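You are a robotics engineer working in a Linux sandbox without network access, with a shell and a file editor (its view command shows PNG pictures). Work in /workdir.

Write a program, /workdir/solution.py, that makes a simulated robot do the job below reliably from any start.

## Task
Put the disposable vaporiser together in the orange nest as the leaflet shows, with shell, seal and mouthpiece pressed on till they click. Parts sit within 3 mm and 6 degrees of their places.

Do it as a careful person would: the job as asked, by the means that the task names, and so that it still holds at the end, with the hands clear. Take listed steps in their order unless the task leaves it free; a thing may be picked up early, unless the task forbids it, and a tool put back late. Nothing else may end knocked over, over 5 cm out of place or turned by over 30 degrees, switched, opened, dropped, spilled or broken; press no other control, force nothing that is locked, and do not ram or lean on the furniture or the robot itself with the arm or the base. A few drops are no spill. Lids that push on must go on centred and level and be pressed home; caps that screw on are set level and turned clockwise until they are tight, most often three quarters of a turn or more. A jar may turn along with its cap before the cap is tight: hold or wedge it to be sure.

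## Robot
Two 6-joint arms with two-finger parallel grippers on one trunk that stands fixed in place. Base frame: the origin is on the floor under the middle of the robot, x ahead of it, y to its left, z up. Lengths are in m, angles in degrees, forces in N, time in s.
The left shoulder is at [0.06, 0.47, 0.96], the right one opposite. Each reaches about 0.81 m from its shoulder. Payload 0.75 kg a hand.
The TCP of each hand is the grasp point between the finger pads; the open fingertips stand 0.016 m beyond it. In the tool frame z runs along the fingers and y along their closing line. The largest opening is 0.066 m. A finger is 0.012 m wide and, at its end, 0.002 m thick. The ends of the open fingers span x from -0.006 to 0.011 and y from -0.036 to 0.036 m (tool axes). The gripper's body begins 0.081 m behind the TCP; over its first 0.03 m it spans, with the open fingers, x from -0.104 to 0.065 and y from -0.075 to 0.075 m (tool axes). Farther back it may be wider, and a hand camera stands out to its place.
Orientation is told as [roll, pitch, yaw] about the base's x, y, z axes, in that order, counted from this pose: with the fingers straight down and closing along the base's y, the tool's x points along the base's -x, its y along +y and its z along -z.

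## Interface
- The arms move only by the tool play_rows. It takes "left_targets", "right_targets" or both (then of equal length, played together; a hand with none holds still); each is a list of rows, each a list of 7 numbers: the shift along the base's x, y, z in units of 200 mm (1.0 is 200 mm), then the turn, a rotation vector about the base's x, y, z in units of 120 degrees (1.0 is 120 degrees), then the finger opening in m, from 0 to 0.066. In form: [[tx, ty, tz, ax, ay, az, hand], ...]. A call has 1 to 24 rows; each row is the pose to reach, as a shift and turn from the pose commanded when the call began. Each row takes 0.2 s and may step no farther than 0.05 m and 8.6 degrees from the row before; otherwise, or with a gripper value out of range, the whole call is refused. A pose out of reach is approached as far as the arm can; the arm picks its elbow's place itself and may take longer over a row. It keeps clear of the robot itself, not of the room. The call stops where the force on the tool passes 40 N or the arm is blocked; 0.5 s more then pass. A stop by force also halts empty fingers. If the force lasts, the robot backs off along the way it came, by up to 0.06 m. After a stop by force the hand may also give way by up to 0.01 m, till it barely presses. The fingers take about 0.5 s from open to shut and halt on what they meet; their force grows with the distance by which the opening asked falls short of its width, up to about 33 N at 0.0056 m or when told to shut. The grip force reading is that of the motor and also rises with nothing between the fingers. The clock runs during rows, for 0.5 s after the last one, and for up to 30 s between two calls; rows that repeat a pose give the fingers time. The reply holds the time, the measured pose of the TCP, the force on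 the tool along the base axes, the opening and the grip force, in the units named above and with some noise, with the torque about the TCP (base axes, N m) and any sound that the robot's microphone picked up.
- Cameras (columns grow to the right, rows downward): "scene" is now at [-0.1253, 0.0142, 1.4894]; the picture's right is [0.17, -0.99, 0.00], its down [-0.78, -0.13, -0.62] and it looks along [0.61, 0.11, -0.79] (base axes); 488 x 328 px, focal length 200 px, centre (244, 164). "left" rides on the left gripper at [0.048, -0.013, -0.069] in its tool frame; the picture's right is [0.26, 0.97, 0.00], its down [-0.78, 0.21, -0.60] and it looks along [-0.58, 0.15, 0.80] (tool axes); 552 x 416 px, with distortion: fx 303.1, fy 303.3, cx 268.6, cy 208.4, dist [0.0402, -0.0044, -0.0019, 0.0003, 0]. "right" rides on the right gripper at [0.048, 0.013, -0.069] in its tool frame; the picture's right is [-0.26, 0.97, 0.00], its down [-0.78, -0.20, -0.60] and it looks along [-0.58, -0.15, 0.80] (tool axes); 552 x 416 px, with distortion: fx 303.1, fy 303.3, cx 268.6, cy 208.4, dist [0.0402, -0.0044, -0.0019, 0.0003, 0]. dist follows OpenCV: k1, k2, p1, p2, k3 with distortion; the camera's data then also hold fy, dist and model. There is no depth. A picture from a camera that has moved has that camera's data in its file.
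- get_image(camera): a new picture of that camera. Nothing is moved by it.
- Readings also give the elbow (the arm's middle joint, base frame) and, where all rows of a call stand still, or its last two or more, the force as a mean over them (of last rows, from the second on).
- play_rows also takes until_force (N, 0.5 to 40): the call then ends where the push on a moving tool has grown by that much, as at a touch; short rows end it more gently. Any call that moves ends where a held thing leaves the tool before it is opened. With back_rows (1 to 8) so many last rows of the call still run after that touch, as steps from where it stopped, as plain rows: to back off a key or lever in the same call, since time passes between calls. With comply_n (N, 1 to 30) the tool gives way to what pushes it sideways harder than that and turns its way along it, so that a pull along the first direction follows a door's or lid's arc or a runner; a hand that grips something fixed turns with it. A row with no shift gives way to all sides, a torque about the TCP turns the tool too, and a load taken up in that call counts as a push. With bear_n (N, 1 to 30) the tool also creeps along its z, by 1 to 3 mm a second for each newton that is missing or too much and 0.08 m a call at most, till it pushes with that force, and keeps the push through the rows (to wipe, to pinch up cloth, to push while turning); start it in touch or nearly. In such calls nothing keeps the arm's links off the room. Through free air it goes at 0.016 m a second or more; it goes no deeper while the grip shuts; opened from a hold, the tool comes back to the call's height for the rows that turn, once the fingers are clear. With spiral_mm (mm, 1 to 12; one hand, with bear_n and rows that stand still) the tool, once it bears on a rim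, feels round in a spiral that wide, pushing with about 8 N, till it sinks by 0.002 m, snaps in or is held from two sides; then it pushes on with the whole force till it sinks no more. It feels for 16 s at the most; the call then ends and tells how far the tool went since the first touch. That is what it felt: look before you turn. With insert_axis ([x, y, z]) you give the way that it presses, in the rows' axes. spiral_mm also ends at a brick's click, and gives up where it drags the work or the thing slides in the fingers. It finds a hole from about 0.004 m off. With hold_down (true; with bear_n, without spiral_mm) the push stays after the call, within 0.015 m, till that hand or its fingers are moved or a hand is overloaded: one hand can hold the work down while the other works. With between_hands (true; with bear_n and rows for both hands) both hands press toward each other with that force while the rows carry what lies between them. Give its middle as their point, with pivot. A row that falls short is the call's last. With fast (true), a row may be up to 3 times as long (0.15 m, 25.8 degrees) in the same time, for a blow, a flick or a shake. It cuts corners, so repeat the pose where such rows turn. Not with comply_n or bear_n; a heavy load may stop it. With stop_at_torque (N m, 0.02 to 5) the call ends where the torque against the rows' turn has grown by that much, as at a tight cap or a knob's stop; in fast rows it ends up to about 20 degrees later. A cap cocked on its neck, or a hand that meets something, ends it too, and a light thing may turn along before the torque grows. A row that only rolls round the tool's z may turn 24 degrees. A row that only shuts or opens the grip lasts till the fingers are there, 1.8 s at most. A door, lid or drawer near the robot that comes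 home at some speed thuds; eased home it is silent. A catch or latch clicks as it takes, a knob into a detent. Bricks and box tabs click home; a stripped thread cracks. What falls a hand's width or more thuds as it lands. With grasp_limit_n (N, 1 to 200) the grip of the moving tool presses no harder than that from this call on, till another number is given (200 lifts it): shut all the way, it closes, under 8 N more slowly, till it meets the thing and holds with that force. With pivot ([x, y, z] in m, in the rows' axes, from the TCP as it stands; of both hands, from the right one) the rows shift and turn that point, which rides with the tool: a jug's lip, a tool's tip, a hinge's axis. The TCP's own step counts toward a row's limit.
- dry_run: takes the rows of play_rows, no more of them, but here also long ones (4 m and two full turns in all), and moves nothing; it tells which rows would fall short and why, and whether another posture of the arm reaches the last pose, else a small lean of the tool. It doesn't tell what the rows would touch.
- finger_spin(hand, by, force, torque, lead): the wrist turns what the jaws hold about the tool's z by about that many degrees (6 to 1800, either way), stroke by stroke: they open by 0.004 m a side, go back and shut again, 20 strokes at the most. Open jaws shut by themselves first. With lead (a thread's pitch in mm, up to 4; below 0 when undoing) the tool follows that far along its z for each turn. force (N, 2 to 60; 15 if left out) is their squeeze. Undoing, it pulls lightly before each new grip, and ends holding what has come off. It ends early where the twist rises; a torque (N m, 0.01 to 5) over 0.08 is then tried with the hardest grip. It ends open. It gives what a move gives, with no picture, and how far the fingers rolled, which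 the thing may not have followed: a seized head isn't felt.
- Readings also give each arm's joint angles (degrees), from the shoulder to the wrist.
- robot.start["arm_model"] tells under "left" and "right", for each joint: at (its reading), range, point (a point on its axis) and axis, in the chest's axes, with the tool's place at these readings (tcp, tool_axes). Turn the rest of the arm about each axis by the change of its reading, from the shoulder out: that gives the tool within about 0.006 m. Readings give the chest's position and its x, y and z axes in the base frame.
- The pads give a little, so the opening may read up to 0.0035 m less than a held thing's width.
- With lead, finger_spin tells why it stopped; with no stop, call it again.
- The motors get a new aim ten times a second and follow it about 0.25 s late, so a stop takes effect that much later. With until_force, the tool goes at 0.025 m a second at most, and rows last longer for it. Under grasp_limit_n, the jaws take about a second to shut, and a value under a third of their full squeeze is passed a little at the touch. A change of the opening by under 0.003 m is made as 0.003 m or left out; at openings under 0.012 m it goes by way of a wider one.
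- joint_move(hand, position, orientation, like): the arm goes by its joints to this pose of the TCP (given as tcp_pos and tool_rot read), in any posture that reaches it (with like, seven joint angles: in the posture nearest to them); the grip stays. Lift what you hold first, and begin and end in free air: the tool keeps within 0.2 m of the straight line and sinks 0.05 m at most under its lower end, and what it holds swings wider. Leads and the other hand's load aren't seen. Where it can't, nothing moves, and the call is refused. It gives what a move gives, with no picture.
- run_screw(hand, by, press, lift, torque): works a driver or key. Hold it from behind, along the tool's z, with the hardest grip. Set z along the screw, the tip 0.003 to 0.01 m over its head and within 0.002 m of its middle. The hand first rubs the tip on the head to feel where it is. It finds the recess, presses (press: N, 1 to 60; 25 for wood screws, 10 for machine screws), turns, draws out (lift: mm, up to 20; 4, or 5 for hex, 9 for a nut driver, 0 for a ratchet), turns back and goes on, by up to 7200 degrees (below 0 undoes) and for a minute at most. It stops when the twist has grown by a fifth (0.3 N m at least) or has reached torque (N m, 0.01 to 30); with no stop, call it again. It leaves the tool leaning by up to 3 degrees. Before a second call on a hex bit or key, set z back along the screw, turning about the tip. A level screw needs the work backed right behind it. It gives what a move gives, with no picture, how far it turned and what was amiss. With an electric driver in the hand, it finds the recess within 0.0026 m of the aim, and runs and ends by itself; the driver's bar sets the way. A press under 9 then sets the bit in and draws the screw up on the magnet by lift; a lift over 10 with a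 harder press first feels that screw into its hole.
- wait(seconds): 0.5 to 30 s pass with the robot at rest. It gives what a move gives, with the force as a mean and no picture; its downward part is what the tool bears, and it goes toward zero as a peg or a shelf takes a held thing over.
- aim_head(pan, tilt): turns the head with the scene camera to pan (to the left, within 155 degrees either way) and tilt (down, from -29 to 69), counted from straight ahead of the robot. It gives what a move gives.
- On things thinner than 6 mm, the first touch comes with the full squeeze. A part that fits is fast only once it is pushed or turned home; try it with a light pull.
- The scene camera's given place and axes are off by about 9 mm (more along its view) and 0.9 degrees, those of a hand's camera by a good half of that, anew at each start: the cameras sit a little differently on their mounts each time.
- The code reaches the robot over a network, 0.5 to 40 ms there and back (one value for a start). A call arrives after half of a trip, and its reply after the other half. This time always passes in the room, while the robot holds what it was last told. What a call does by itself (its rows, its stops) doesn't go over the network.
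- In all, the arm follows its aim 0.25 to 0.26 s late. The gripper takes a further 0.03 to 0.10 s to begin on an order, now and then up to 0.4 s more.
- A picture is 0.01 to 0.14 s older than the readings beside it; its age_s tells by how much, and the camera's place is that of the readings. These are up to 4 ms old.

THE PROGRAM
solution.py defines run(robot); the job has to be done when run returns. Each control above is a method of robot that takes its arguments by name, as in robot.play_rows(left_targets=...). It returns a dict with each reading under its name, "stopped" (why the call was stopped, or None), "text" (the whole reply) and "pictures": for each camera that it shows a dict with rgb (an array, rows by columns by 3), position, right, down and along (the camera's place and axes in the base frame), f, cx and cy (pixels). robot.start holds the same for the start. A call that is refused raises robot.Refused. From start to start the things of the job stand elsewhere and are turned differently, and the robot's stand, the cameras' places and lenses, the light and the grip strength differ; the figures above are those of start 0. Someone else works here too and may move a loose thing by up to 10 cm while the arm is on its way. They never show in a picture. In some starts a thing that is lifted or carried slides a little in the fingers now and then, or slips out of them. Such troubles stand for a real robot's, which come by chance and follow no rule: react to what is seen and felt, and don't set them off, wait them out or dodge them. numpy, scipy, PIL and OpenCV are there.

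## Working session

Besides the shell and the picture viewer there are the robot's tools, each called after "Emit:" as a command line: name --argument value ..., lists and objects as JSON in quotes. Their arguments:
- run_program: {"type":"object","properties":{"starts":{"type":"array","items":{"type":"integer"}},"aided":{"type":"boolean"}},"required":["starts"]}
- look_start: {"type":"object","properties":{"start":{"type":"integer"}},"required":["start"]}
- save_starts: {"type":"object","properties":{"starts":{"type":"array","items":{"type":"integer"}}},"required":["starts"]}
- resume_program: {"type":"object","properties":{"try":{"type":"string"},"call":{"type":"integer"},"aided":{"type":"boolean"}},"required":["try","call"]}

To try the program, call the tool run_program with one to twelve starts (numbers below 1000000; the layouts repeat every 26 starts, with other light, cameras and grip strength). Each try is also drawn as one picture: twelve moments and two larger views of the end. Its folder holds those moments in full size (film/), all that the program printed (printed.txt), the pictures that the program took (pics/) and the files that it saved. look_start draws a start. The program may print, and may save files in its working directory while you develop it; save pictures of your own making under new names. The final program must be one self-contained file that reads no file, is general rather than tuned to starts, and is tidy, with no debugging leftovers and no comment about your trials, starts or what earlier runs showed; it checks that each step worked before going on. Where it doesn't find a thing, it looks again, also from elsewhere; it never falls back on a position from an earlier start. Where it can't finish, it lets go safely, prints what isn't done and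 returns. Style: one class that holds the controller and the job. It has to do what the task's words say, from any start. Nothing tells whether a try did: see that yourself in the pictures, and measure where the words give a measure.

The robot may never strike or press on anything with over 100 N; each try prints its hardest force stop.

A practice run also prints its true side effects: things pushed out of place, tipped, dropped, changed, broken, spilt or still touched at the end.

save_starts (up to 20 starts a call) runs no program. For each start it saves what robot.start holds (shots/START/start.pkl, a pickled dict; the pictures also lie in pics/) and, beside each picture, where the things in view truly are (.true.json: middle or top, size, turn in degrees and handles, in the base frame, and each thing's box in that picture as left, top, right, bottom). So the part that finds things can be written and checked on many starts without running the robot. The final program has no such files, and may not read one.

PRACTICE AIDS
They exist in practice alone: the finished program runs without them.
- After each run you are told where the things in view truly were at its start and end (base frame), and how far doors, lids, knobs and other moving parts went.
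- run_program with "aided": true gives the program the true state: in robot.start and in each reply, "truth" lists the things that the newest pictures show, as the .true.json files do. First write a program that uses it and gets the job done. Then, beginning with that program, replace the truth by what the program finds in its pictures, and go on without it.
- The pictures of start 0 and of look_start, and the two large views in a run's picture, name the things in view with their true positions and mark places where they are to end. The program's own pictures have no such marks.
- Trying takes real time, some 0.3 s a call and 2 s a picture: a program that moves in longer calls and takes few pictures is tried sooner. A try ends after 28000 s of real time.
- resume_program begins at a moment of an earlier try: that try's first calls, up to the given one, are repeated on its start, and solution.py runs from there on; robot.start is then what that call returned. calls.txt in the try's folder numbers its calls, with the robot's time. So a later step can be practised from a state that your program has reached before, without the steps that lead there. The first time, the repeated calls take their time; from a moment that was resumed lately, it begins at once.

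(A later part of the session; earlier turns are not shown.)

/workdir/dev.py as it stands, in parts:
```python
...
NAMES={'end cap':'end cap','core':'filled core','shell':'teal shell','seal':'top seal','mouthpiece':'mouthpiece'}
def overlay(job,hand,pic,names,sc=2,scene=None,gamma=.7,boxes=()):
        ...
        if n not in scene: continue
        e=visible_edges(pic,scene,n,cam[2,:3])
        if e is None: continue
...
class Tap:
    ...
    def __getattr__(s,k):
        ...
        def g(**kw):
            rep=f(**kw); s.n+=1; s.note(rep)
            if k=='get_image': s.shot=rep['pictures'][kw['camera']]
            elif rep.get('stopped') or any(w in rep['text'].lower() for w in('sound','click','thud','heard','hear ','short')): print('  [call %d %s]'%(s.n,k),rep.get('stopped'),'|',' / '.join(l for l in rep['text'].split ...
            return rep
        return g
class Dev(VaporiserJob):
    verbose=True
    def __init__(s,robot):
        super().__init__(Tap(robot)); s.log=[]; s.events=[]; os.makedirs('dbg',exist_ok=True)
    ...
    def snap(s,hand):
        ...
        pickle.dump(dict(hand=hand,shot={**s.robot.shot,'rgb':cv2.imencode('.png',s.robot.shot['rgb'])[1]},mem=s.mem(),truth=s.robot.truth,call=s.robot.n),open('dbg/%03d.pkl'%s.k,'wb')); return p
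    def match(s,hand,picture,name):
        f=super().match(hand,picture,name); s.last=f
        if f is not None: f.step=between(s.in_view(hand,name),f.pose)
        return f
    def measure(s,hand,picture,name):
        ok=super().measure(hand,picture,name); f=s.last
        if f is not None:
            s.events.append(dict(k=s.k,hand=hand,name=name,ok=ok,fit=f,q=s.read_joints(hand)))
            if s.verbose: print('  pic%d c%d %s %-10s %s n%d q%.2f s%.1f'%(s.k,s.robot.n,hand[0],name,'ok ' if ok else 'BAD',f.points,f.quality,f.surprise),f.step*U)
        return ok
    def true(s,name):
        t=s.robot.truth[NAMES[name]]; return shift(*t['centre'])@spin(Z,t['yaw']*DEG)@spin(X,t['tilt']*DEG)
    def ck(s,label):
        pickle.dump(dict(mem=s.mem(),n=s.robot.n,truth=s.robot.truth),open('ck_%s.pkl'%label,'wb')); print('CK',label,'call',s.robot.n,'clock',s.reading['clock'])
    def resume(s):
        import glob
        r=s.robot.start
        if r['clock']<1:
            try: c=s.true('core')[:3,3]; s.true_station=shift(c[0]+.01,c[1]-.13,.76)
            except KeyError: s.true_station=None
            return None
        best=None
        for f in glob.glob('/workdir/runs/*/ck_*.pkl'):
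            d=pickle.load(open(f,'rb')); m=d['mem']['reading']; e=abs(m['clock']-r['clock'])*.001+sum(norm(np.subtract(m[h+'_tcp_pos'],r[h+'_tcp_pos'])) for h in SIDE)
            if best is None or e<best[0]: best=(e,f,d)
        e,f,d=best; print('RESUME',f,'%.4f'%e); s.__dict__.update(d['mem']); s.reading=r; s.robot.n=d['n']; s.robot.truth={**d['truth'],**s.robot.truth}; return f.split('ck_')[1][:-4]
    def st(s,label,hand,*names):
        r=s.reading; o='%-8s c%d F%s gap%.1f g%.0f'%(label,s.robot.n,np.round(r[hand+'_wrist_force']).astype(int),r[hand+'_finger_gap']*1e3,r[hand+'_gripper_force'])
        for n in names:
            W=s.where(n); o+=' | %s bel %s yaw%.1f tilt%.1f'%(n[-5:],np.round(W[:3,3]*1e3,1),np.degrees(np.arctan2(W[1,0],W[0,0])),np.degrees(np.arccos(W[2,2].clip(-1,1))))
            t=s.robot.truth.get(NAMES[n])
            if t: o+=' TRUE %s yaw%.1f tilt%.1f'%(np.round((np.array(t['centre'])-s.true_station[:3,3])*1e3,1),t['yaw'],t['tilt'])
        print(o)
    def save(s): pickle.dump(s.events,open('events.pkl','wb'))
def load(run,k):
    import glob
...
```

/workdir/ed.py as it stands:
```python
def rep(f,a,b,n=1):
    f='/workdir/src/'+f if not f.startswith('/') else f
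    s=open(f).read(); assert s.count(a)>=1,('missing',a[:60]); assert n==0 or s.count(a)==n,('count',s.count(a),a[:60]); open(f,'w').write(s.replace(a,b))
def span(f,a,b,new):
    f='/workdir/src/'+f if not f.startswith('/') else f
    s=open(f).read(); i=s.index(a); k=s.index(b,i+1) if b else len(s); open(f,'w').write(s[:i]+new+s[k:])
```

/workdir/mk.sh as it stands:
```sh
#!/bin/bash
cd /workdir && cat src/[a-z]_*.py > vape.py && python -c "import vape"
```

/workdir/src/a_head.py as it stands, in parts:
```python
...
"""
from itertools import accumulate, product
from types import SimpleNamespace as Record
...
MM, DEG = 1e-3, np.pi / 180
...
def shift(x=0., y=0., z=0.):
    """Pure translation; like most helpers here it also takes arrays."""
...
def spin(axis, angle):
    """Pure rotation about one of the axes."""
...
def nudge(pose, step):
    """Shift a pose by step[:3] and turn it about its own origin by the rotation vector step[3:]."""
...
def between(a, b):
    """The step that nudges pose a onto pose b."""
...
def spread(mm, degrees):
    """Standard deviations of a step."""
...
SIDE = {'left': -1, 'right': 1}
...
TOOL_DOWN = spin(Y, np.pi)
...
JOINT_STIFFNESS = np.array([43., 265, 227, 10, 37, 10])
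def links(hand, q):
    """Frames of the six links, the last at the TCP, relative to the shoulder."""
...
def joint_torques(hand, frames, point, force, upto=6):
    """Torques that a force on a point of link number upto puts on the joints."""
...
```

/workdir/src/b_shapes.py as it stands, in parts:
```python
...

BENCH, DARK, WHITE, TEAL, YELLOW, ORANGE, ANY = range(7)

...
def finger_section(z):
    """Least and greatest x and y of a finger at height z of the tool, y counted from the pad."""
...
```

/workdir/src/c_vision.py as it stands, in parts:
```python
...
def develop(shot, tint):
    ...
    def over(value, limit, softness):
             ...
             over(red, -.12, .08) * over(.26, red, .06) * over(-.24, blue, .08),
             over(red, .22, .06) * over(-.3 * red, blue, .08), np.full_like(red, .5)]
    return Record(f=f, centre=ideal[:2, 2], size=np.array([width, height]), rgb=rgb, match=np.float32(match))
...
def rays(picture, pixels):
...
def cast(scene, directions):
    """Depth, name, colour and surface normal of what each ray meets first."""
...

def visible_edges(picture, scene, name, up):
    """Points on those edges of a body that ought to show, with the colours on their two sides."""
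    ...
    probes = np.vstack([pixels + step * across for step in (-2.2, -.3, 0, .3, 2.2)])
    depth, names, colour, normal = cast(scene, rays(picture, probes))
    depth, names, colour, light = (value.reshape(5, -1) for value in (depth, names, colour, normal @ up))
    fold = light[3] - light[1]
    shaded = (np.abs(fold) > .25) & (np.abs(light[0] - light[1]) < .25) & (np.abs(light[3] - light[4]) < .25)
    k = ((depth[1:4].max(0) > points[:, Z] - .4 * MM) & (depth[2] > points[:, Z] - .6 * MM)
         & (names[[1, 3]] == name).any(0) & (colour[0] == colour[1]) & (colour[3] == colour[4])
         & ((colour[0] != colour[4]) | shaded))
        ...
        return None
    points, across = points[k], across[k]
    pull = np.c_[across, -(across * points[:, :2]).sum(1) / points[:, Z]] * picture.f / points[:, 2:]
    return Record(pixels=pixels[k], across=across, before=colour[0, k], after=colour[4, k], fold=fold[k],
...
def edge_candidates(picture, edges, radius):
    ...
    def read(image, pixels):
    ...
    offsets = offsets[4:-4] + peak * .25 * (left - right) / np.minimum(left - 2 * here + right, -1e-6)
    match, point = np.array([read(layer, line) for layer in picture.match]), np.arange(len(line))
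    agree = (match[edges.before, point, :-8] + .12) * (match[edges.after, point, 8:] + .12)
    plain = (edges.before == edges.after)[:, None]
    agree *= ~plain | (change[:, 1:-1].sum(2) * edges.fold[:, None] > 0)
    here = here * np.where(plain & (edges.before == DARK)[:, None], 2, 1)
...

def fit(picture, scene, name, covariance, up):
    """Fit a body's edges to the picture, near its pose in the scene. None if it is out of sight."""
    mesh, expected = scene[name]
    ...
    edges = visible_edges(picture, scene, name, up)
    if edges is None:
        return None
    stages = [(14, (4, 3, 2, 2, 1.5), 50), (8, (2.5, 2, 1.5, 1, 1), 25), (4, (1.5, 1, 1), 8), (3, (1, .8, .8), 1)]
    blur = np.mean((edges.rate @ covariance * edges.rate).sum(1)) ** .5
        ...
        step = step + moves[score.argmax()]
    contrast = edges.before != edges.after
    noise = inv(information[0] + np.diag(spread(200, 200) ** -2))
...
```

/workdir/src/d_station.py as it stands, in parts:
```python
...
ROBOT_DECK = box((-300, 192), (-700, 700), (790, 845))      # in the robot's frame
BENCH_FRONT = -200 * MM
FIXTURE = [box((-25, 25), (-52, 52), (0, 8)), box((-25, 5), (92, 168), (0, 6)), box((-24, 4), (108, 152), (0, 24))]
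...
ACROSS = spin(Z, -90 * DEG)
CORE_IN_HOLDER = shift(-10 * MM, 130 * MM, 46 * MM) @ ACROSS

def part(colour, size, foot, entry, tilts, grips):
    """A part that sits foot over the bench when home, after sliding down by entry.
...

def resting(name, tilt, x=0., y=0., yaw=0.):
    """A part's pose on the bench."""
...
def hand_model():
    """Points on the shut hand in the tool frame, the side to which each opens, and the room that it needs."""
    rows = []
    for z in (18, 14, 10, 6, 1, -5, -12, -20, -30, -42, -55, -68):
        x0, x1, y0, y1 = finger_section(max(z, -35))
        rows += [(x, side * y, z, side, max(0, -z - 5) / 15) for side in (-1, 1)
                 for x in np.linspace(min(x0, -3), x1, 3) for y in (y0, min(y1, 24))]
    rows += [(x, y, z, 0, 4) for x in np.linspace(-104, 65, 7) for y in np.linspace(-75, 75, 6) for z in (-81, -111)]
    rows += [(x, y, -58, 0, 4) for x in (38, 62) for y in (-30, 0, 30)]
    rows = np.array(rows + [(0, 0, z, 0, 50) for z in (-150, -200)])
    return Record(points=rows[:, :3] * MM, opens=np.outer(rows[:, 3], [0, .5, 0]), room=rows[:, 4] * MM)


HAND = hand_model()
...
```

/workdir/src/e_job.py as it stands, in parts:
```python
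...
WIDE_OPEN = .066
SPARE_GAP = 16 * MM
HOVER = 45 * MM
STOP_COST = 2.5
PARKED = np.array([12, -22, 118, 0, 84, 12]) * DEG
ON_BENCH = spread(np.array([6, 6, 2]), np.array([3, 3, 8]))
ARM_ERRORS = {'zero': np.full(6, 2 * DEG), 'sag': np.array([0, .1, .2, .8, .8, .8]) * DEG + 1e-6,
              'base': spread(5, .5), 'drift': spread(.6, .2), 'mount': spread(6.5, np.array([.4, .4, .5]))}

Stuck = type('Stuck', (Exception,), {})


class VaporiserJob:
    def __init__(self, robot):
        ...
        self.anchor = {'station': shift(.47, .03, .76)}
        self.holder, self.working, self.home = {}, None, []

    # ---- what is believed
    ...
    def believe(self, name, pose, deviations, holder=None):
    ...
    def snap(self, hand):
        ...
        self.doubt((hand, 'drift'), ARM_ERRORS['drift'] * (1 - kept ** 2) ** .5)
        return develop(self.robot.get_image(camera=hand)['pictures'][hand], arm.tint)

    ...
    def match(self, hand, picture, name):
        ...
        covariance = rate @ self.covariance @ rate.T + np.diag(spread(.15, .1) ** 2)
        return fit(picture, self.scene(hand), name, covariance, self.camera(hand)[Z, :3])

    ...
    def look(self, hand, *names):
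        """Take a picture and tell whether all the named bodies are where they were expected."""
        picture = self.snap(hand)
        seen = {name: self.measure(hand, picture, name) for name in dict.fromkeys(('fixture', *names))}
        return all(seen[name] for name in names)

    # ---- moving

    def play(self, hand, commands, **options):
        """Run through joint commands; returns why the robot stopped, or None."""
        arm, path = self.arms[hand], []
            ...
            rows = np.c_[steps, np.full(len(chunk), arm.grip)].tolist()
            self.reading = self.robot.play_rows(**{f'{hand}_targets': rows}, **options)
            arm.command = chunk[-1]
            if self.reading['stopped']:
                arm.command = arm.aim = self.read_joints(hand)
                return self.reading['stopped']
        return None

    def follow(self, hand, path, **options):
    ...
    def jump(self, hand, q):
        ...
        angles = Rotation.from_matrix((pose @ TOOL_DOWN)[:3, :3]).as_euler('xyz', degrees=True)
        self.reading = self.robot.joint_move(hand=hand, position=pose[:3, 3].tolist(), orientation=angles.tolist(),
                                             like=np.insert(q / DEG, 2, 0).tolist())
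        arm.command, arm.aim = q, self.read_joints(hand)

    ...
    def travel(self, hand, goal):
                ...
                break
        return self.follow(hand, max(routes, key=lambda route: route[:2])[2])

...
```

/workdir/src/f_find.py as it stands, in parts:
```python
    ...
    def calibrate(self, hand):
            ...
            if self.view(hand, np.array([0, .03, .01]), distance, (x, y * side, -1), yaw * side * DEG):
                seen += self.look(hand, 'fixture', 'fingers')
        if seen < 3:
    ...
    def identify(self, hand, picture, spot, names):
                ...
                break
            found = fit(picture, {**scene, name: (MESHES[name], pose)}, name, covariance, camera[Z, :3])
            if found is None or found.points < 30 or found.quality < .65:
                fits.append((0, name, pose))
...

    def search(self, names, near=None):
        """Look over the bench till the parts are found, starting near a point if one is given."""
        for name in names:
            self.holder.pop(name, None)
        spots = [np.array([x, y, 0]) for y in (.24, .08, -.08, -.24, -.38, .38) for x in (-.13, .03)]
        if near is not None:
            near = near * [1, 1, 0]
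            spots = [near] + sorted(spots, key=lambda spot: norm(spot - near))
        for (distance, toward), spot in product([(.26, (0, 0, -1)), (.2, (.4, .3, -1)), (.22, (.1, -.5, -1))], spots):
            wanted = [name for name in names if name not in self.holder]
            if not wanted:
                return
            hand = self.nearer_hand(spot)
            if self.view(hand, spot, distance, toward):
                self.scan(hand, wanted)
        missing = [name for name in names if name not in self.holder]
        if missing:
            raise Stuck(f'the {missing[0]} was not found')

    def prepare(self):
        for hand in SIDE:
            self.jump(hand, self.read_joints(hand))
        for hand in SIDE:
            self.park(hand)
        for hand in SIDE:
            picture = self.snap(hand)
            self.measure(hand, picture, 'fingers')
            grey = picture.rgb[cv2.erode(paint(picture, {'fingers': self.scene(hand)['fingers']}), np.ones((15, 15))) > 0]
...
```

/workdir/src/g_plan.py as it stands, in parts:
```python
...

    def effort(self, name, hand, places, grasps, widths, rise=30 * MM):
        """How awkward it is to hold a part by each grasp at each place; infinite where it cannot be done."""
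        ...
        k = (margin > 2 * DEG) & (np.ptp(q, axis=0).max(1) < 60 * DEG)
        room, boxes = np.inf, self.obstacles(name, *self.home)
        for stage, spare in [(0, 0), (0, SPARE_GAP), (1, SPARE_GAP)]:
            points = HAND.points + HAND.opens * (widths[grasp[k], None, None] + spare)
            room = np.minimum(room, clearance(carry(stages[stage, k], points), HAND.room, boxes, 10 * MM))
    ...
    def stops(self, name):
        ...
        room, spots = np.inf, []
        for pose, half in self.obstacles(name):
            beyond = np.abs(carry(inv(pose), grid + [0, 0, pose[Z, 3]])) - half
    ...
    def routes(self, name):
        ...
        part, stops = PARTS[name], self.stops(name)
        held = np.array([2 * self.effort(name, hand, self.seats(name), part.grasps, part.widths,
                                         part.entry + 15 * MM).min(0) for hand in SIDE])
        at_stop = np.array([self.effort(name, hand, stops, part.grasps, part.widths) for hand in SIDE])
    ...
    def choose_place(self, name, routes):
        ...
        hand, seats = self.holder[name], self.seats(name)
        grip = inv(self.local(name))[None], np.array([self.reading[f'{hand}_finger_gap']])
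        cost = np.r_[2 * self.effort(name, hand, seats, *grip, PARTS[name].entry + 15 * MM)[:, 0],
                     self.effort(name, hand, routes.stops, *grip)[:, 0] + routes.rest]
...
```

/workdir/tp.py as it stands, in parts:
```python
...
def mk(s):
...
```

View /workdir/v/a.png

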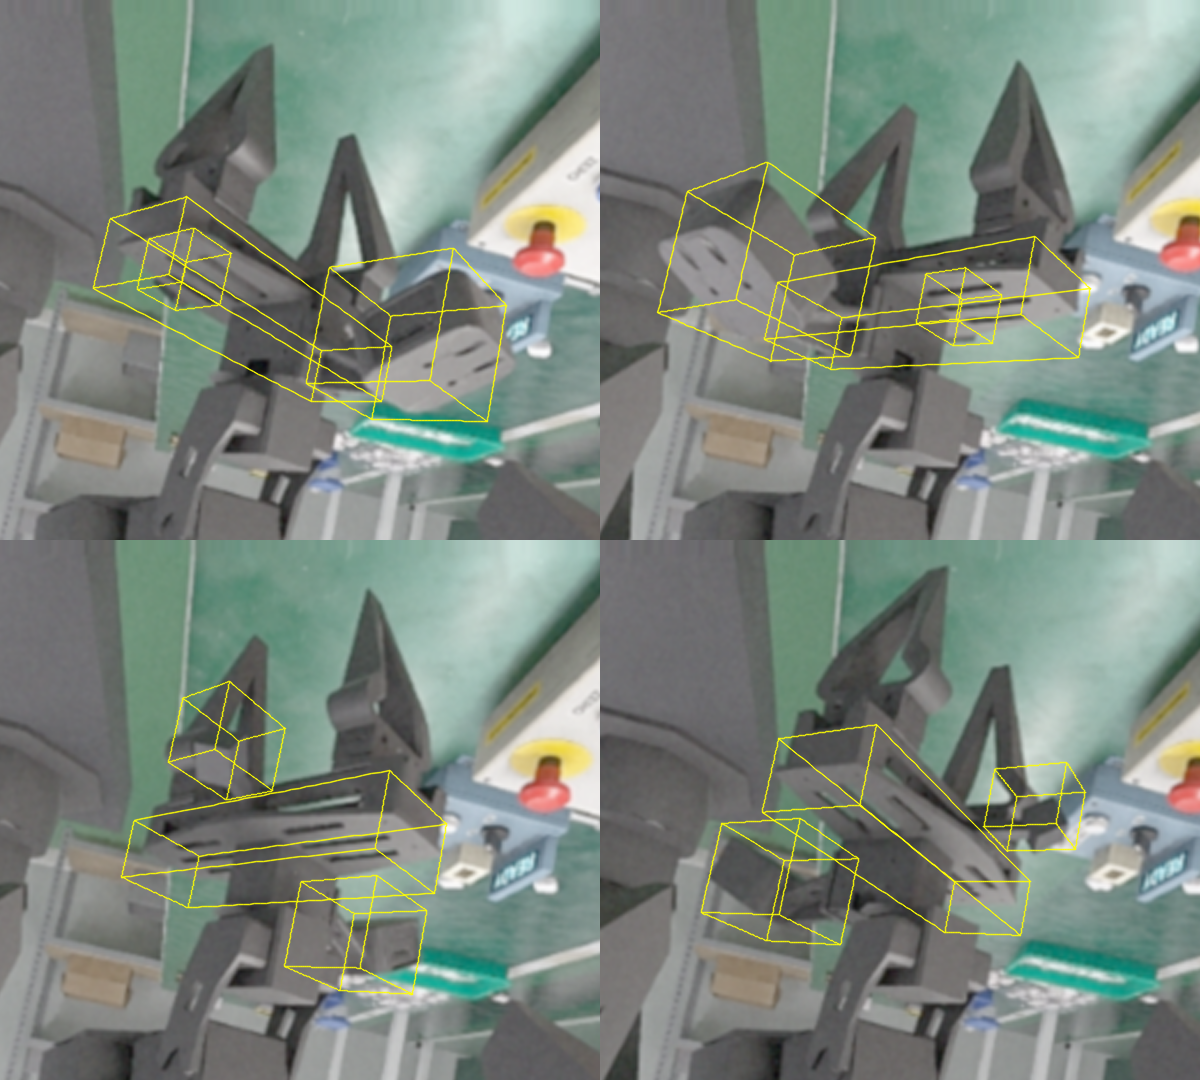

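```bash
cd /workdir; export OMP_NUM_THREADS=1 OPENBLAS_NUM_THREADS=1
python - <<'E'
from ed import *
# ---- vision
rep('b_shapes.py','BENCH, DARK, WHITE, TEAL, YELLOW, ORANGE, ANY = range(7)','BENCH, DARK, WHITE, TEAL, YELLOW, ORANGE, GREY, ANY, OTHER = range(9)')
rep('c_vision.py',"over(red, .22, .06) * over(-.3 * red, blue, .08), np.full_like(red, .5)]","over(red, .22, .06) * over(-.3 * red, blue, .08), grey * over(bright, 45, 20), np.full_like(red, .5)]")
rep('c_vision.py','def visible_edges(picture, scene, name, up):','def visible_edges(picture, scene, name, camera):')
rep('c_vision.py','''    depth, names, colour, normal = cast(scene, rays(picture, probes))
    depth, names, colour, light = (value.reshape(5, -1) for value in (depth, names, colour, normal @ up))
''','''    depth, names, colour, normal = cast(scene, rays(picture, probes))
    sight = rays(picture, probes) @ camera[:3, :3].T
    ahead = camera[X, 3] - camera[Z, 3] * sight[:, X] / np.minimum(sight[:, Z], -1e-6)
    colour[(colour == BENCH) & ((ahead < BENCH_FRONT) | (ahead > BENCH_BACK))] = OTHER
    depth, names, colour, light = (value.reshape(5, -1) for value in (depth, names, colour, normal @ camera[Z, :3]))
''')
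rep('c_vision.py','''    points, across = points[k], across[k]
''','''    colour[(colour == WHITE) & (light < .6) & (colour[0] != colour[4])] = GREY
    points, across = points[k], across[k]
''')
rep('c_vision.py','''    match, point = np.array([read(layer, line) for layer in picture.match]), np.arange(len(line))
    agree = (match[edges.before, point, :-8] + .12) * (match[edges.after, point, 8:] + .12)
''','''    match, point = np.array([read(layer, line) for layer in picture.match]), np.arange(len(line))
    match = np.concatenate([match, .4 * (1 - match[None, np.minimum(edges.before, edges.after), point])[0][None]])
    agree = (match[edges.before, point, :-8] + .12) * (match[edges.after, point, 8:] + .12)
''')
rep('c_vision.py',"match = np.concatenate([match, .4 * (1 - match[None, np.minimum(edges.before, edges.after), point])[0][None]])","match = np.concatenate([match, [.4 - .4 * match[np.minimum(edges.before, edges.after), point]]])")
rep('c_vision.py','''def fit(picture, scene, name, covariance, up):
    """Fit a body's edges to the picture, near its pose in the scene. None if it is out of sight."""''','''def fit(picture, scene, name, covariance, camera):
    """Fit a body's edges to the picture, near its pose in the scene."""''')
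rep('c_vision.py','name, up)','name, camera)',2)
rep('c_vision.py','''    if edges is None:
        return None
    stages''','''    unseen = Record(points=0, quality=0., merit=0., surprise=0.)
    if edges is None:
        return unseen
    stages''')
rep('c_vision.py','''        if edges is None:
            return None
        offsets''','''        if edges is None:
            return unseen
        offsets''')
span('c_vision.py','    contrast = edges.before != edges.after',None,'''    contrast = (edges.before != edges.after) * np.where(np.maximum(edges.before, edges.after) == OTHER, .4, 1)
    noise = inv(information[0] + np.diag(spread(200, 200) ** -2))
    return Record(pose=nudge(expected, step), beyond=noise @ prior @ step, noise=noise, points=contrast.sum(),
                  quality=(support[0] > .2) @ contrast / max(contrast.sum(), 20), merit=support[0].mean(),
                  surprise=(step @ prior @ step) ** .5)

''')
rep('d_station.py','BENCH_FRONT = -200 * MM','BENCH_FRONT, BENCH_BACK = -200 * MM, 70 * MM               # the clear strip of the bench')
span('d_station.py','def part(','def resting','''def part(colour, size, foot, entry, tilts, grips, press_gap=None):
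    """A part that sits foot over the bench when home, after sliding down by entry.

    It can rest at the tilts. A grip is (closing axis, width there, x and z of the spot, how far
    the fingertips reach past the spot); the hand may come to it from any side. A part that
    clicks home is pressed from above, by fingertips that stand press_gap apart on a diagonal.
    """
    grasps, widths, presses = [], [], []
    for (axis, width, x, z, past), lean, flip in product(grips, range(0, 360, 10), (0, np.pi)):
        grasps.append(shift(x * MM, 0, (z - size[Z] / 2) * MM) @ spin(Z, (axis == X) * np.pi / 2)
                      @ spin(Y, lean * DEG) @ TOOL_DOWN @ spin(Z, flip) @ shift(-2 * MM, 0, (past - 17) * MM))
        widths.append(width * MM)
    for diagonal, lean, flip in product((-40, 40), range(-30, 31, 5), (0, np.pi)):
        turn = spin(Z, diagonal * DEG) @ spin(Y, lean * DEG) @ TOOL_DOWN @ spin(Z, flip)
        tip = 3.5 - np.clip(20 * turn[Z, X], -3, 3)
        presses.append(shift(z=size[Z] / 2 * MM) @ turn @ shift(-tip * MM, 0, -17.5 * MM))
    return Record(colour=colour, half=np.array(size) * MM / 2, entry=entry * MM, tilts=tilts,
                  seat=shift(z=(foot + size[Z] / 2) * MM) @ ACROSS, grasps=np.array(grasps), widths=np.array(widths),
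                  clicks=press_gap is not None, presses=np.array(presses), press_gap=(press_gap or 0) * MM)


PARTS = {
    'end cap': part(DARK, (40, 24.5, 16), 6, 18, (0,), [(Y, 19.5, x, 13, 5) for x in (-3, 0, 3)]),
    'core': part(YELLOW, (32, 18.4, 80), 12, 10, (0, 87), [(Y, 18.4, 0, 59, 10), (X, 31.7, 0, 56, 4)]),
    'shell': part(TEAL, (40, 24.8, 78), 12.5, 80, (90,), [(X, 40, 0, 60, 5), (X, 40, 0, 39, 7), (Y, 24.8, 0, 66, 10)], 29),
    'seal': part(WHITE, (35, 20, 21), 83.5, 8, (0,), [(Y, 20, 0, 14, 4), (X, 35, 0, 14, 4)], 0),
    'mouthpiece': part(DARK, (40, 25, 36), 90.5, 13, (113,), [(X, 40, 0, 9, 5), (Y, 25, 0, 11, 6)], 0),
}


''')
span('d_station.py','    rows = []\n    for z in (18','    return Record(points=rows','''    rows = []
    for z in (18, 14, 10, 6, 1, -5, -12, -20, -30, -42, -55, -68):
        x0, x1, y0, y1 = finger_section(max(z, -36))
        rows += [(x, side * y, z, side, max(0, -z - 5) / 12) for side in (-1, 1)
                 for x in np.linspace(min(x0, -3), x1 + 5 * (z < -36), 3) for y in (y0, y1 + 12 * (z < -60))]
    rail = product((-24, 0, 24), np.linspace(-75, 75, 11), (-81, -105))
    housing = product((-104, -78, -52), (-26, 0, 26), (-88, -112, -135))
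    camera = product((38, 65), (-28, 0, 28), (-64, -92))
    rows += [(*point, 0, 5) for point in (*rail, *housing, *camera)]
    rows = np.array(rows + [(0, 0, z, 0, 45) for z in (-130, -165, -200)])
''')
# ---- job
rep('e_job.py',"SPARE_GAP = 16 * MM\n","TAKE_GAP, LEAVE_GAP = 13 * MM, 7 * MM       # how much wider than a part the fingers open\n")
rep('e_job.py',"ARM_ERRORS = {","PUSHED = spread(np.array([7, 7, 2]), np.array([3, 3, 12]))\nSLIPPED = spread(np.array([3, .7, 3]), np.array([3, 8, 3]))\nARM_ERRORS = {")
rep('e_job.py','''Stuck = type('Stuck', (Exception,), {})
''','''Stuck = type('Stuck', (Exception,), {})     # the job cannot go on
Hitch = type('Hitch', (Stuck,), {})         # a step went wrong and can be tried again
''')
rep('e_job.py','''        self.holder, self.working, self.home = {}, None, []
''','''        self.holder, self.working, self.home, self.clicked = {}, None, [], False

    def call(self, control, **arguments):
        """Use one of the robot's controls, keeping its readings and listening for a part that clicks."""
        self.reading = getattr(self.robot, control)(**arguments)
        for sound in re.findall(r'snap|click|pop', ' '.join(re.findall(r'heard:.*', self.reading['text']))):
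            self.clicked = sound != 'pop'
        return self.reading
''')
rep('a_head.py','from itertools','import re\nfrom itertools')
rep('e_job.py',"self.robot.get_image(camera=hand)['pictures'][hand]","self.call('get_image', camera=hand)['pictures'][hand]")
rep('e_job.py',"covariance, self.camera(hand)[Z, :3])","covariance, self.camera(hand))")
span('e_job.py','    def measure(','    # ---- moving','''    def measure(self, hand, picture, name, slack=None):
        """Learn from a body's fit. With slack, a clearly better fit some way off means that it has moved."""
        found = self.match(hand, picture, name)
        if slack is not None:
            firm = self.covariance.copy()
            self.doubt(name, slack)
            moved = self.match(hand, picture, name)
            if moved.merit > 1.15 * found.merit + .02 and moved.quality > .45:
                found = moved
            else:
                self.covariance = firm
        good = found.quality > (.55 if name in ('fixture', 'fingers') else .4) and found.surprise < 7
        if good:
            self.learn(hand, name, found)
        return good

    def orient(self, hand):
        """Take a picture and learn from the landmarks in it where the camera is."""
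        picture = self.snap(hand)
        for name in ['fixture'] + [name for name in ('core', 'shell') if name in self.home][-1:]:
            self.measure(hand, picture, name)
        return picture

    def look(self, hand, name):
        """Take a picture and tell whether a part was seen where expected, or near it."""
        self.doubt(name, spread(.15, .2))
        return self.measure(hand, self.orient(hand), name, SLIPPED if self.holder[name] else PUSHED)

''')
rep('e_job.py','''"""Run through joint commands; returns why the robot stopped, or None."""''','''"""Run through joint commands. True if they ended early at a touch that was asked for."""''')
rep('e_job.py','''            self.reading = self.robot.play_rows(**{f'{hand}_targets': rows}, **options)
            arm.command = chunk[-1]
            if self.reading['stopped']:
                arm.command = arm.aim = self.read_joints(hand)
                return self.reading['stopped']
        return None
''','''            stopped = self.call('play_rows', **{f'{hand}_targets': rows}, **options)['stopped']
            arm.command = chunk[-1]
            if stopped:
                arm.command = arm.aim = self.read_joints(hand)
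                if 'until_force' in options and 'left the tool' not in stopped:
                    return True
                raise Hitch(stopped)
        return False
''')
rep('e_job.py','''        self.reading = self.robot.joint_move(hand=hand, position=pose[:3, 3].tolist(), orientation=angles.tolist(),
                                             like=np.insert(q / DEG, 2, 0).tolist())
''','''        self.call('joint_move', hand=hand, position=pose[:3, 3].tolist(), orientation=angles.tolist(),
                  like=np.insert(q / DEG, 2, 0).tolist())
''')
rep('e_job.py',"        return self.follow(hand, max(routes","        self.follow(hand, max(routes")
# ---- find
rep('f_find.py',"                seen += self.look(hand, 'fixture', 'fingers')","                picture = self.snap(hand)\n                seen += self.measure(hand, picture, 'fixture') & self.measure(hand, picture, 'fingers')")
rep('f_find.py',"covariance, camera[Z, :3])","covariance, camera)")
rep('f_find.py',"if found is None or found.points < 30 or found.quality < .65:","if found.points < 30 or found.quality < .6:")
rep('f_find.py','''        picture = self.snap(hand)
        self.measure(hand, picture, 'fixture')
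        known''','''        picture = self.orient(hand)
        known''')
span('f_find.py','    def search(','    def prepare','''    def search(self, names, near=None):
        """Look over the bench till the parts are found, first closely at a point if one is given."""
        for name in names:
            self.holder.pop(name, None)
        spots = [np.array([x, y, 0]) for y in (.24, .08, -.08, -.24, -.38, .38) for x in (-.13, .03)]
        if near is not None:
            spots = sorted([near * [1, 1, 0], *spots], key=lambda spot: norm(spot - near))
        views = list(product([(.26, (0, 0, -1)), (.2, (.4, .3, -1)), (.22, (.1, -.5, -1))], spots))
        for (distance, toward), spot in [((.17, (0, 0, -1)), spots[0])] * (near is not None) + views:
            wanted, hand = [name for name in names if name not in self.holder], self.nearer_hand(spot)
            if wanted and self.view(hand, spot, distance, toward):
                self.scan(hand, wanted)
        for name in names:
            if name not in self.holder:
                raise Stuck(f'the {name} was not found')

    def locate(self, name):
        """Make sure of where a part is that no hand holds."""
        spot = self.where(name)[:3, 3]
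        if min(norm(spot[:2]), norm(spot[:2] - CORE_IN_HOLDER[:2, 3])) < 15 * MM:
            hand = self.working or self.nearer_hand(spot)
            for toward in [(.7, 0, -1), (.4, .8, -1), (.4, -.8, -1)]:
                if self.view(hand, spot, .15, toward) and self.look(hand, name):
                    return
        self.search([name], spot)

''')
# ---- plan
rep('g_plan.py','def effort(self, name, hand, places, grasps, widths, rise=30 * MM):','def effort(self, name, hand, places, grasps, widths, spare=TAKE_GAP, rise=30 * MM):')
rep('g_plan.py','self.obstacles(name, *self.home)','self.obstacles(name)')
rep('g_plan.py','for stage, spare in [(0, 0), (0, SPARE_GAP), (1, SPARE_GAP)]:','for stage, extra in [(0, 0), (0, spare), (1, spare)]:')
rep('g_plan.py','None, None] + spare)','None, None] + extra)')
rep('g_plan.py','''part.widths,
                                         part.entry''','''part.widths,
                                         LEAVE_GAP, part.entry''')
rep('g_plan.py','*grip, PARTS[name].entry','*grip, LEAVE_GAP, PARTS[name].entry')
E
cat > src/h_work.py <<'E'

    # ---- handling

    def gap(self, hand):
        return self.reading[f'{hand}_finger_gap']

    def take(self, name, routes):
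        """Pick a part up."""
        hand, grasp, width = self.choose_grasp(name, routes)
        self.set_grip(hand, width + TAKE_GAP)
        self.travel(hand, self.joints(hand, self.where(name) @ grasp @ shift(z=-HOVER)))
        planned = self.where(name)
        for back in (HOVER / 2, 0):
            if not self.look(hand, name) or norm(between(planned, self.where(name)) / spread(8, 10)) > 1:
                raise Hitch(f'the {name} is not where it was')
            self.glide(hand, self.where(name) @ grasp @ shift(z=-back), until_force=TOUCH)
        self.look(hand, name)
        self.settle(hand, self.where(name) @ grasp, MM)
        self.set_grip(hand, 0)
        if not -6 * MM < self.gap(hand) - width < 4 * MM:
            self.open_up(hand, width + TAKE_GAP)
            raise Hitch(f'the {name} was missed')
        held, rise = inv(self.tool(hand)) @ self.where(name), self.rise_for(name)
        across = max(np.vstack([held[:3, :3].T, -held[:3, :3].T]), key=lambda axis: axis[Y])
        held = nudge(held, np.r_[0, -held[Y, 3], 0, np.cross(across, [0, 1, 0])])
        self.believe(name, held, spread(np.array([1, .5, 1]), np.array([1.5, 1, 1.5])), hand)
        self.glide(hand, shift(z=rise) @ self.tool(hand))
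        self.check_hold(name)

    def rise_for(self, name):
        """How far a part has to go straight up to be free of the nest or whatever it stands in."""
        place, part = self.where(name)[:3, 3], PARTS[name]
        return max(30 * MM, (part.seat[Z, 3] + part.entry + 10 * MM - place[Z]) * (norm(place[:2]) < 15 * MM))

    def check_hold(self, name):
        """See how a part lies in the fingers by now."""
        hand = self.holder[name]
        if self.gap(hand) < 8 * MM:
            raise Hitch(f'the {name} has left the fingers')
        self.look(hand, name)

    def grip_at(self, name, place):
        """The tool pose that puts a held part at a place."""
        return place @ inv(self.local(name))

    def open_up(self, hand, gap):
        self.set_grip(hand, gap)
        self.glide(hand, self.tool(hand) @ shift(z=-HOVER / 2))

    def let_go(self, name):
        hand = self.holder[name]
        self.believe(name, self.where(name), spread(1, 1.5))
        self.open_up(hand, self.gap(hand) + LEAVE_GAP)

    def put_down(self, name, place):
        hand = self.holder[name]
        self.travel(hand, self.joints(hand, self.grip_at(name, shift(z=25 * MM) @ place)))
        self.check_hold(name)
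        self.glide(hand, self.grip_at(name, shift(z=-MM) @ place), until_force=TOUCH)
        self.let_go(name)

    def insert(self, name, seat):
        """Line a held part up over its seat and slide it in; where it meets a rim, lift it and aim anew."""
        hand, entry = self.holder[name], PARTS[name].entry
        self.travel(hand, self.joints(hand, self.grip_at(name, shift(z=entry + 15 * MM) @ seat)))
        self.check_hold(name)
        for x, y in np.array([(0, 0), (0, 0), (1, 0), (-1, 0), (0, 1), (0, -1)]) * MM:
            for height in [entry + 3 * MM] + [14 * MM] * (entry > 30 * MM):
                self.glide(hand, self.grip_at(name, shift(x, y, height) @ seat), until_force=TOUCH)
                self.check_hold(name)
                if self.where(name)[Z, 3] > seat[Z, 3] + height + 6 * MM:
                    break
                self.settle(hand, self.grip_at(name, shift(x, y, height) @ seat), .5 * MM)
            else:
                self.glide(hand, self.grip_at(name, shift(x, y, -MM) @ seat), 4 * MM, until_force=TOUCH)
                if self.where(name)[Z, 3] < seat[Z, 3] + 2.5 * MM:
                    return self.let_go(name)
            self.glide(hand, shift(z=self.rise_for(name) - 15 * MM) @ self.tool(hand))
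            self.check_hold(name)
        raise Hitch(f'the {name} does not go in')

    def press(self, name):
        """Push on a seated part with the fingertips, ever harder, till it clicks."""
        part, place = PARTS[name], self.where(name)
        gaps = np.full(len(part.presses), part.press_gap)
        cost = np.array([self.effort(name, hand, (shift(z=5 * MM) @ place)[None], part.presses, gaps, 0)[0]
                         for hand in SIDE])
        if cost.min() == np.inf:
            raise Stuck(f'the {name} is out of reach')
        side, k = np.unravel_index(cost.argmin(), cost.shape)
        hand = list(SIDE)[side]
        self.travel(hand, self.joints(hand, shift(z=30 * MM) @ place @ part.presses[k]))
        self.look(hand, name)
        self.set_grip(hand, part.press_gap)
        self.glide(hand, shift(z=6 * MM) @ self.where(name) @ part.presses[k])
        self.look(hand, name)
        pose = self.where(name) @ part.presses[k]
        self.settle(hand, shift(z=6 * MM) @ pose, .7 * MM)
        self.glide(hand, pose)
        q = self.joints(hand, pose)
        frames = links(hand, q)
        lead = joint_torques(hand, frames, (frames[-1] @ shift(z=17 * MM))[:3, 3], [0, 0, -1]) / JOINT_STIFFNESS
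        for force in range(4, 35, 3):
            self.follow(hand, [q + force * lead])
            if self.clicked or self.reading[f'{hand}_wrist_force'][Z] > 32:
                break
        self.glide(hand, shift(z=25 * MM) @ pose)
        self.set_grip(hand, WIDE_OPEN)
        if not self.clicked:
            raise Hitch(f'the {name} did not click')

    # ---- the steps

    def seat_of(self, name):
        """The seat that a part is in, or None."""
        return next((seat for seat in self.seats(name)
                     if norm(between(seat, self.where(name)) / spread(3, 6)) < 1), None)

    def recover(self, name):
        """After a hitch, note a part that has left the fingers and raise the hand."""
        hand = self.working
        if self.holder.get(name) and self.gap(self.holder[name]) < 8 * MM:
            self.believe(name, self.where(name), PUSHED)
            self.set_grip(hand, WIDE_OPEN)

    def fit_part(self, name):
        """Get a part home from wherever it is, checking after each move what has become of it."""
        self.clicked, hitches = False, []
        for _ in range(14):
            try:
                if not self.holder[name]:
                    self.locate(name)
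                    seat = self.seat_of(name)
                    if seat is not None:
                        if PARTS[name].clicks and not self.clicked:
                            self.press(name)
                        self.believe(name, seat, spread(.5, .4))
                        return self.home.append(name)
                routes = self.routes(name)
                if not self.holder[name]:
                    self.take(name, routes)
                place, home = self.choose_place(name, routes)
                (self.insert if home else self.put_down)(name, place)
            except Hitch as hitch:
                hitches.append(str(hitch))
                self.recover(name)
        raise Stuck(f'the {name} could not be fitted: ' + '; '.join(dict.fromkeys(hitches)))

    def run(self):
        try:
            self.prepare()
            for name in PARTS:
                self.fit_part(name)
        except (Stuck, self.robot.Refused) as trouble:
            print(f'Stopped, as {trouble}.')
        if self.working:
            self.park(self.working)
        print('Not fitted:', [name for name in PARTS if name not in self.home])


def run(robot):
    VaporiserJob(robot).run()
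E
python - <<'E'
from ed import *
rep('e_job.py',"STOP_COST = 2.5\n","STOP_COST = 2.5\nTOUCH = 15                                  # newtons\n")
rep('/workdir/dev.py',"visible_edges(pic,scene,n,cam[2,:3])","visible_edges(pic,scene,n,cam)")
span('/workdir/dev.py','    def match(s,hand','    def true(s','''    def match(s,hand,picture,name):
        f=super().match(hand,picture,name); s.fits=getattr(s,'fits',[])+[f]
        if f.points: f.step=between(s.in_view(hand,name),f.pose)
        return f
    def measure(s,hand,picture,name,slack=None):
        s.fits=[]; ok=super().measure(hand,picture,name,slack); F=[f for f in s.fits if f.points]; s.fits=[]
        if F:
            s.events.append(dict(k=s.k,hand=hand,name=name,ok=ok,fits=F,q=s.read_joints(hand)))
            s.say('  pic%d c%d %s %-10s %s '%(s.k,s.robot.n,hand[0],name,'ok ' if ok else 'BAD')+' || '.join('n%d q%.2f m%.2f s%.1f %s'%(f.points,f.quality,f.merit,f.surprise,np.round(f.step*U,1)) for f in F)+s.err(name))
        return ok
    def say(s,t,loud=False):
        open('log.txt','a').write(t+'\\n')
        if loud or s.verbose: print(t)
    def err(s,n):
        if n not in s.holder or NAMES[n] not in s.robot.truth or s.true_station is None: return ''
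        t=s.robot.truth[NAMES[n]]; W=s.where(n); tl=np.degrees(np.arccos(W[2,2].clip(-1,1))); dy=(np.degrees(np.arctan2(W[1,0],W[0,0]))-t['yaw']+90)%180-90
        return ' ERR %s y%.0f t%.0f'%(np.round((W[:3,3]-np.array(t['centre'])+s.true_station[:3,3])*1e3,1),dy,tl-t['tilt'])
    def trace(s,k,a):
        n=a[0] if a and isinstance(a[0],str) else None; W=s.where(n) if n in s.holder else None
        s.say('%s %s c%d t%.0f pic%d %s'%(k.upper(),n or '',s.robot.n,s.reading['clock'],getattr(s,'k',0),'' if W is None else '%s at %s tilt%.0f'%(s.holder[n],np.round(W[:3,3]*1e3,1),np.degrees(np.arccos(W[2,2].clip(-1,1))))))
    def recover(s,name):
        s.say('HITCH c%d pic%d %s'%(s.robot.n,s.k,sys.exc_info()[1]),True); super().recover(name)
    def fit_part(s,name):
        if name in s.home: return
        s.ck(name.replace(' ','')); super().fit_part(name)
    def prepare(s):
        if not s.resume(): super().prepare()
    def choose_grasp(s,n,r):
        h,g,w=super().choose_grasp(n,r); T=s.where(n)@g; s.say('  grasp %s lean%.0f w%.0f q%s'%(h,np.degrees(np.arccos(-T[2,2].clip(-1,1))),w*1e3,np.round(s.joints(h,T)/DEG))); return h,g,w
    def glide(s,hand,pose,*a,**k):
        r=super().glide(hand,pose,*a,**k); s.say('    glide c%d miss%s F%s%s'%(s.robot.n,np.round(between(pose,s.tool(hand))*U,1),np.round(s.reading[hand+'_wrist_force']),' TOUCH' if r else '')); return r
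''')
rep('/workdir/dev.py',"print('CK',label,'call',s.robot.n,'clock',s.reading['clock'])","s.say('CK %s call %d clock %.0f'%(label,s.robot.n,s.reading['clock']))")
rep('/workdir/dev.py',"def load(run,k):",'''def _wrap(k):
    def g(s,*a,**kw):
        s.trace(k,a); return getattr(VaporiserJob,k)(s,*a,**kw)
    setattr(Dev,k,g)
for _k in ('take','put_down','insert','press','let_go','locate','search'): _wrap(_k)
def load(run,k):''')
rep('/workdir/dev.py',"    verbose=True\n","    verbose=False; true_station=None\n")
rep('/workdir/dev.py',"""print('  [call %d %s]'%(s.n,k),rep.get('stopped'),'|',' / '.join(l for l in rep['text'].split('\\n') if not l.startswith(('left_','right_','chest','head pan')))[:400])""","""
                t='  [c%d %s] '%(s.n,k)+' / '.join(l for l in rep['text'].split('\\n') if not l.startswith(('left','right','chest','head pan','clock')))[:300]; open('log.txt','a').write(t+'\\n')
                if 'heard: snap' not in t: print(t[:150])""")
rep('/workdir/dev.py',"            if k=='get_image': s.shot=rep['pictures'][kw['camera']]\n            elif","            if k=='get_image': s.shot=rep['pictures'][kw['camera']]\n            if")
E
./mk.sh; cat > solution.py <<'E'
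import sys
sys.path.insert(0,'/workdir')
from dev import *
def run(robot):
    j=Dev(robot); j.run(); j.save()
E
python - <<'E'
from dev import *
j,h,p=load(16,92)
import pickle; d=pickle.load(open('runs/016_start8/dbg/092.pkl','rb')); print(d['mem']['reading']['text'])
E
(python tp.py 0 10 14 6 25 > /tmp/a.txt &  python tp.py 21 24 7 1 20 > /tmp/b.txt; wait); cat /tmp/a.txt /tmp/b.txt
```

```text
clock: 462.6
left_tcp_pos: [0.4125, 0.0758, 0.8877]
left_tool_rot: [1.3, 59.2, -179.7]
left_wrist_force: [-0.8, 3.3, 0.5]
left_mean force: [-0.59, 1.82, 1.68]
left_ft_torque: [-0.07, 0.04, -0.11]
left_finger_gap: 0.0392
left_gripper_force: 32.9
left_joint angles: [65.1, 30.7, 0.0, 100.4, -79.9, 51.6, -58.9]
left_elbow: [0.146, 0.2849, 1.1873]
right_tcp_pos: [0.2937, -0.421, 1.031]
right_tool_rot: [-0.1, -0.4, -0.1]
right_wrist_force: [1.6, 0.5, -0.8]
right_mean force: [1.44, 0.39, -0.45]
right_ft_torque: [0.06, -0.05, -0.01]
right_finger_gap: 0.0552
right_gripper_force: 0.0
right_joint angles: [12.0, -22.7, 0.0, 118.3, -0.1, 84.1, 12.0]
right_elbow: [-0.0, -0.4829, 1.2599]
left joints allow a turn about the tool's z of: [110.0, -230.0]
chest position: [0.0001, -0.0, 0.96]
chest axes: [[1.0, 0.0, 0.0], [0.0, 1.0, 0.0], [0.0, 0.0, 1.0]]
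head pan, tilt: [27.4, 65.5]
0  cap: L10(0.3)>10(1.9)w20 | core: L10(0.1)>10(0.3)w32 | hell: L0(0.8)>0(0.2) L40(1.2)>50(2.1)w40 | seal: L10(0.2)>10(1.6)w35 | iece: R14(3.5)>14(2.8) L53(2.4)>60(3.1)w40 29s
10  cap: R20(1.4)>20(inf)w20 | core: L20(0.4)>20(0.5)w18 | hell: R45(1.8)>50(1.9)w40 | seal: R10(0.2)>10(1.7)w20 | iece: STUCK 19s
14  cap: L0(0.4)>0(1.3)w20 | core: L0(0.1)>0(0.1)w32 | hell: STUCK | seal: L0(0.2)>0(1.1)w35 | iece: R3(0.2)>3(0.4) L53(2.4)>60(3.0)w40 23s
6  cap: L14(3.2)>14(3.3)w20 | core: L0(0.1)>0(0.2)w32 | hell: L40(2.2)>50(1.9)w40 | seal: R0(0.1)>0(0.3) L0(0.1)>0(1.2)w35 | iece: L7(0.3)>7(0.3) L53(2.6)>60(3.0)w40 29s
25  cap: L0(0.3)>0(0.3) R10(0.4)>10(1.8)w20 | core: R30(1.9)>30(0.7)w18 | hell: R40(1.5)>50(2.1)w40 | seal: R10(0.6)>10(1.6)w35 | iece: R13(0.8)>3(0.3) R53(2.4)>60(3.0)w40 36s
21  cap: L17(3.6)>17(2.8) L10(0.3)>10(1.9)w20 | core: L10(0.1)>10(0.3)w32 | hell: STUCK | seal: R10(0.2)>10(0.4) L10(0.3)>10(1.6)w35 | iece: R13(0.5)>13(0.5) L53(2.5)>60(3.1)w40 33s
24  cap: STUCK | core: L0(0.1)>0(0.2)w32 | hell: L0(0.2)>0(0.3) L50(2.4)>40(1.5)w40 | seal: L0(0.3)>0(1.2)w35 | iece: R3(0.2)>3(0.1) L53(2.4)>60(3.0)w40 23s
7  cap: L17(3.4)>17(2.7) L10(0.3)>10(2.5)w20 | core: L20(0.4)>20(0.6)w32 | hell: R30(1.3)>60(3.0)w40 | seal: L20(0.4)>20(2.4)w35 | iece: L3(0.1)>3(0.2) L53(2.3)>60(3.1)w40 32s
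1  cap: L0(0.2)>0(1.4)w20 | core: L0(0.1)>0(0.2)w32 | hell: L0(0.5)>0(0.3) L40(1.1)>50(2.1)w40 | seal: R10(0.4)>10(0.2) L0(0.4)>0(1.2)w35 | iece: R53(2.5)>60(4.1)w40 25s
20  cap: L0(0.2)>0(1.4)w20 | core: L0(0.1)>0(0.2)w32 | hell: L0(0.4)>0(0.3) L40(1.1)>50(2.1)w40 | seal: L0(0.1)>0(1.5)w20 | iece: R53(2.9)>60(4.1)w40 24s
```

```bash
cd /workdir; export OMP_NUM_THREADS=1 OPENBLAS_NUM_THREADS=1; python - <<'E'
from ed import *
rep('d_station.py',"[(Y, 19.5, x, 13, 5) for x in (-3, 0, 3)]),","[*((Y, 19.5, x, 13, 5) for x in (-3, 0, 3)), (X, 35.3, 0, 13, 5)]),")
rep('d_station.py',"[(X, 40, 0, 60, 5), (X, 40, 0, 39, 7), (Y, 24.8, 0, 66, 10)]","[(X, 40, 0, 60, 5), (X, 40, 0, 39, 7), (X, 40, 0, 20, 6), (Y, 24.8, 0, 66, 10)]")
rep('d_station.py',"[(X, 40, 0, 9, 5), (Y, 25, 0, 11, 6)]","[(X, 40, 0, 9, 5), (X, 23, 0, 30, 2), (Y, 25, 0, 11, 6)]")
E
./mk.sh; cat > t10.py <<'E'
from tp import *
for s,n,home in [(14,'shell',2),(21,'shell',2),(24,'end cap',0),(10,'mouthpiece',4),(10,'mouthpiece',0),(0,'mouthpiece',4),(6,'end cap',0),(25,'mouthpiece',4)]:
    j=mk(s); part=PARTS[n]
    for m in list(PARTS)[:home]: j.believe(m,PARTS[m].seat,ON_BENCH); j.home.append(m)
    print(s,n,home)
    for cant,tw in product((0,-14,14),(0,-18,18)):
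        G=part.grasps@shift(z=.015)@spin(X,cant*DEG)@spin(Z,tw*DEG)@shift(z=-.015-.003*(cant!=0)); o=''
        for h in SIDE:
            c=j.effort(n,h,j.where(n)[None],G,part.widths,.009)[0]; k=c.argmin()
            if c[k]<np.inf: o+=' %s %.1f lean%.0f grip%d n%d'%(h[0],c[k],lean(j.where(n)@G[k]),k//72,(c<np.inf).sum())
        if o: print('   ',cant,tw,o)
E
python t10.py
```

```text
14 shell 2
    -14 0  l 3.9 lean33 grip0 n3 r 3.3 lean14 grip0 n14
    -14 -18  l 1.3 lean33 grip0 n6 r 2.1 lean24 grip2 n10
    -14 18  r 1.9 lean24 grip0 n13
    14 0  l 4.0 lean33 grip0 n4 r 2.7 lean14 grip0 n13
    14 -18  l 2.4 lean33 grip0 n5 r 1.5 lean24 grip2 n11
    14 18  r 1.4 lean24 grip0 n15
21 shell 2
    -14 0  l 3.7 lean42 grip2 n3
    -14 -18  l 3.1 lean33 grip0 n2
    -14 18  l 2.2 lean24 grip2 n3
    14 0  l 3.8 lean17 grip2 n1
    14 -18  l 2.8 lean33 grip0 n2
    14 18  l 1.9 lean24 grip2 n4
24 end cap 0
    0 0  l 1.1 lean10 grip3 n1
    0 18  l 2.4 lean20 grip3 n1
    -14 0  l 2.9 lean14 grip3 n1
    14 18  l 5.3 lean24 grip3 n1
10 mouthpiece 4
10 mouthpiece 0
    0 0  l 2.2 lean26 grip1 n2
    0 -18  l 2.3 lean16 grip0 n3
    -14 0  r 3.6 lean21 grip1 n1
    -14 -18  l 2.5 lean38 grip1 n1 r 1.8 lean29 grip1 n6
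    14 -18  l 3.9 lean21 grip0 n1 r 1.7 lean29 grip1 n6
0 mouthpiece 4
    -14 0  r 2.8 lean14 grip0 n8
    -14 -18  r 1.6 lean27 grip0 n10
    -14 18  r 2.8 lean16 grip1 n4
    14 0  r 2.7 lean14 grip0 n8
    14 -18  r 1.6 lean27 grip0 n8
    14 18  r 2.6 lean16 grip0 n6
6 end cap 0
    0 0  l 1.7 lean30 grip3 n1 r 0.8 lean20 grip2 n25
    0 -18  l 1.4 lean20 grip3 n3 r 1.4 lean20 grip2 n16
    0 18  r 1.4 lean20 grip2 n22
    -14 0  l 2.7 lean24 grip2 n19 r 2.7 lean33 grip0 n14
    -14 -18  l 1.2 lean24 grip3 n11 r 1.3 lean33 grip1 n9
    -14 18  l 1.4 lean33 grip2 n16 r 1.5 lean33 grip2 n15
    14 0  l 2.7 lean17 grip2 n17 r 2.8 lean33 grip2 n12
    14 -18  l 1.8 lean33 grip3 n8 r 3.4 lean14 grip3 n4
    14 18  l 1.4 lean24 grip2 n22 r 1.5 lean33 grip2 n12
25 mouthpiece 4
    0 0  r 0.6 lean13 grip0 n3
    0 -18  r 2.3 lean23 grip0 n1
    0 18  r 0.3 lean3 grip0 n6
    -14 0  r 3.2 lean45 grip0 n7
    -14 18  r 1.3 lean27 grip0 n9
    14 0  r 2.7 lean19 grip0 n9
    14 -18  r 3.8 lean19 grip0 n1
    14 18  r 1.1 lean27 grip0 n8
```

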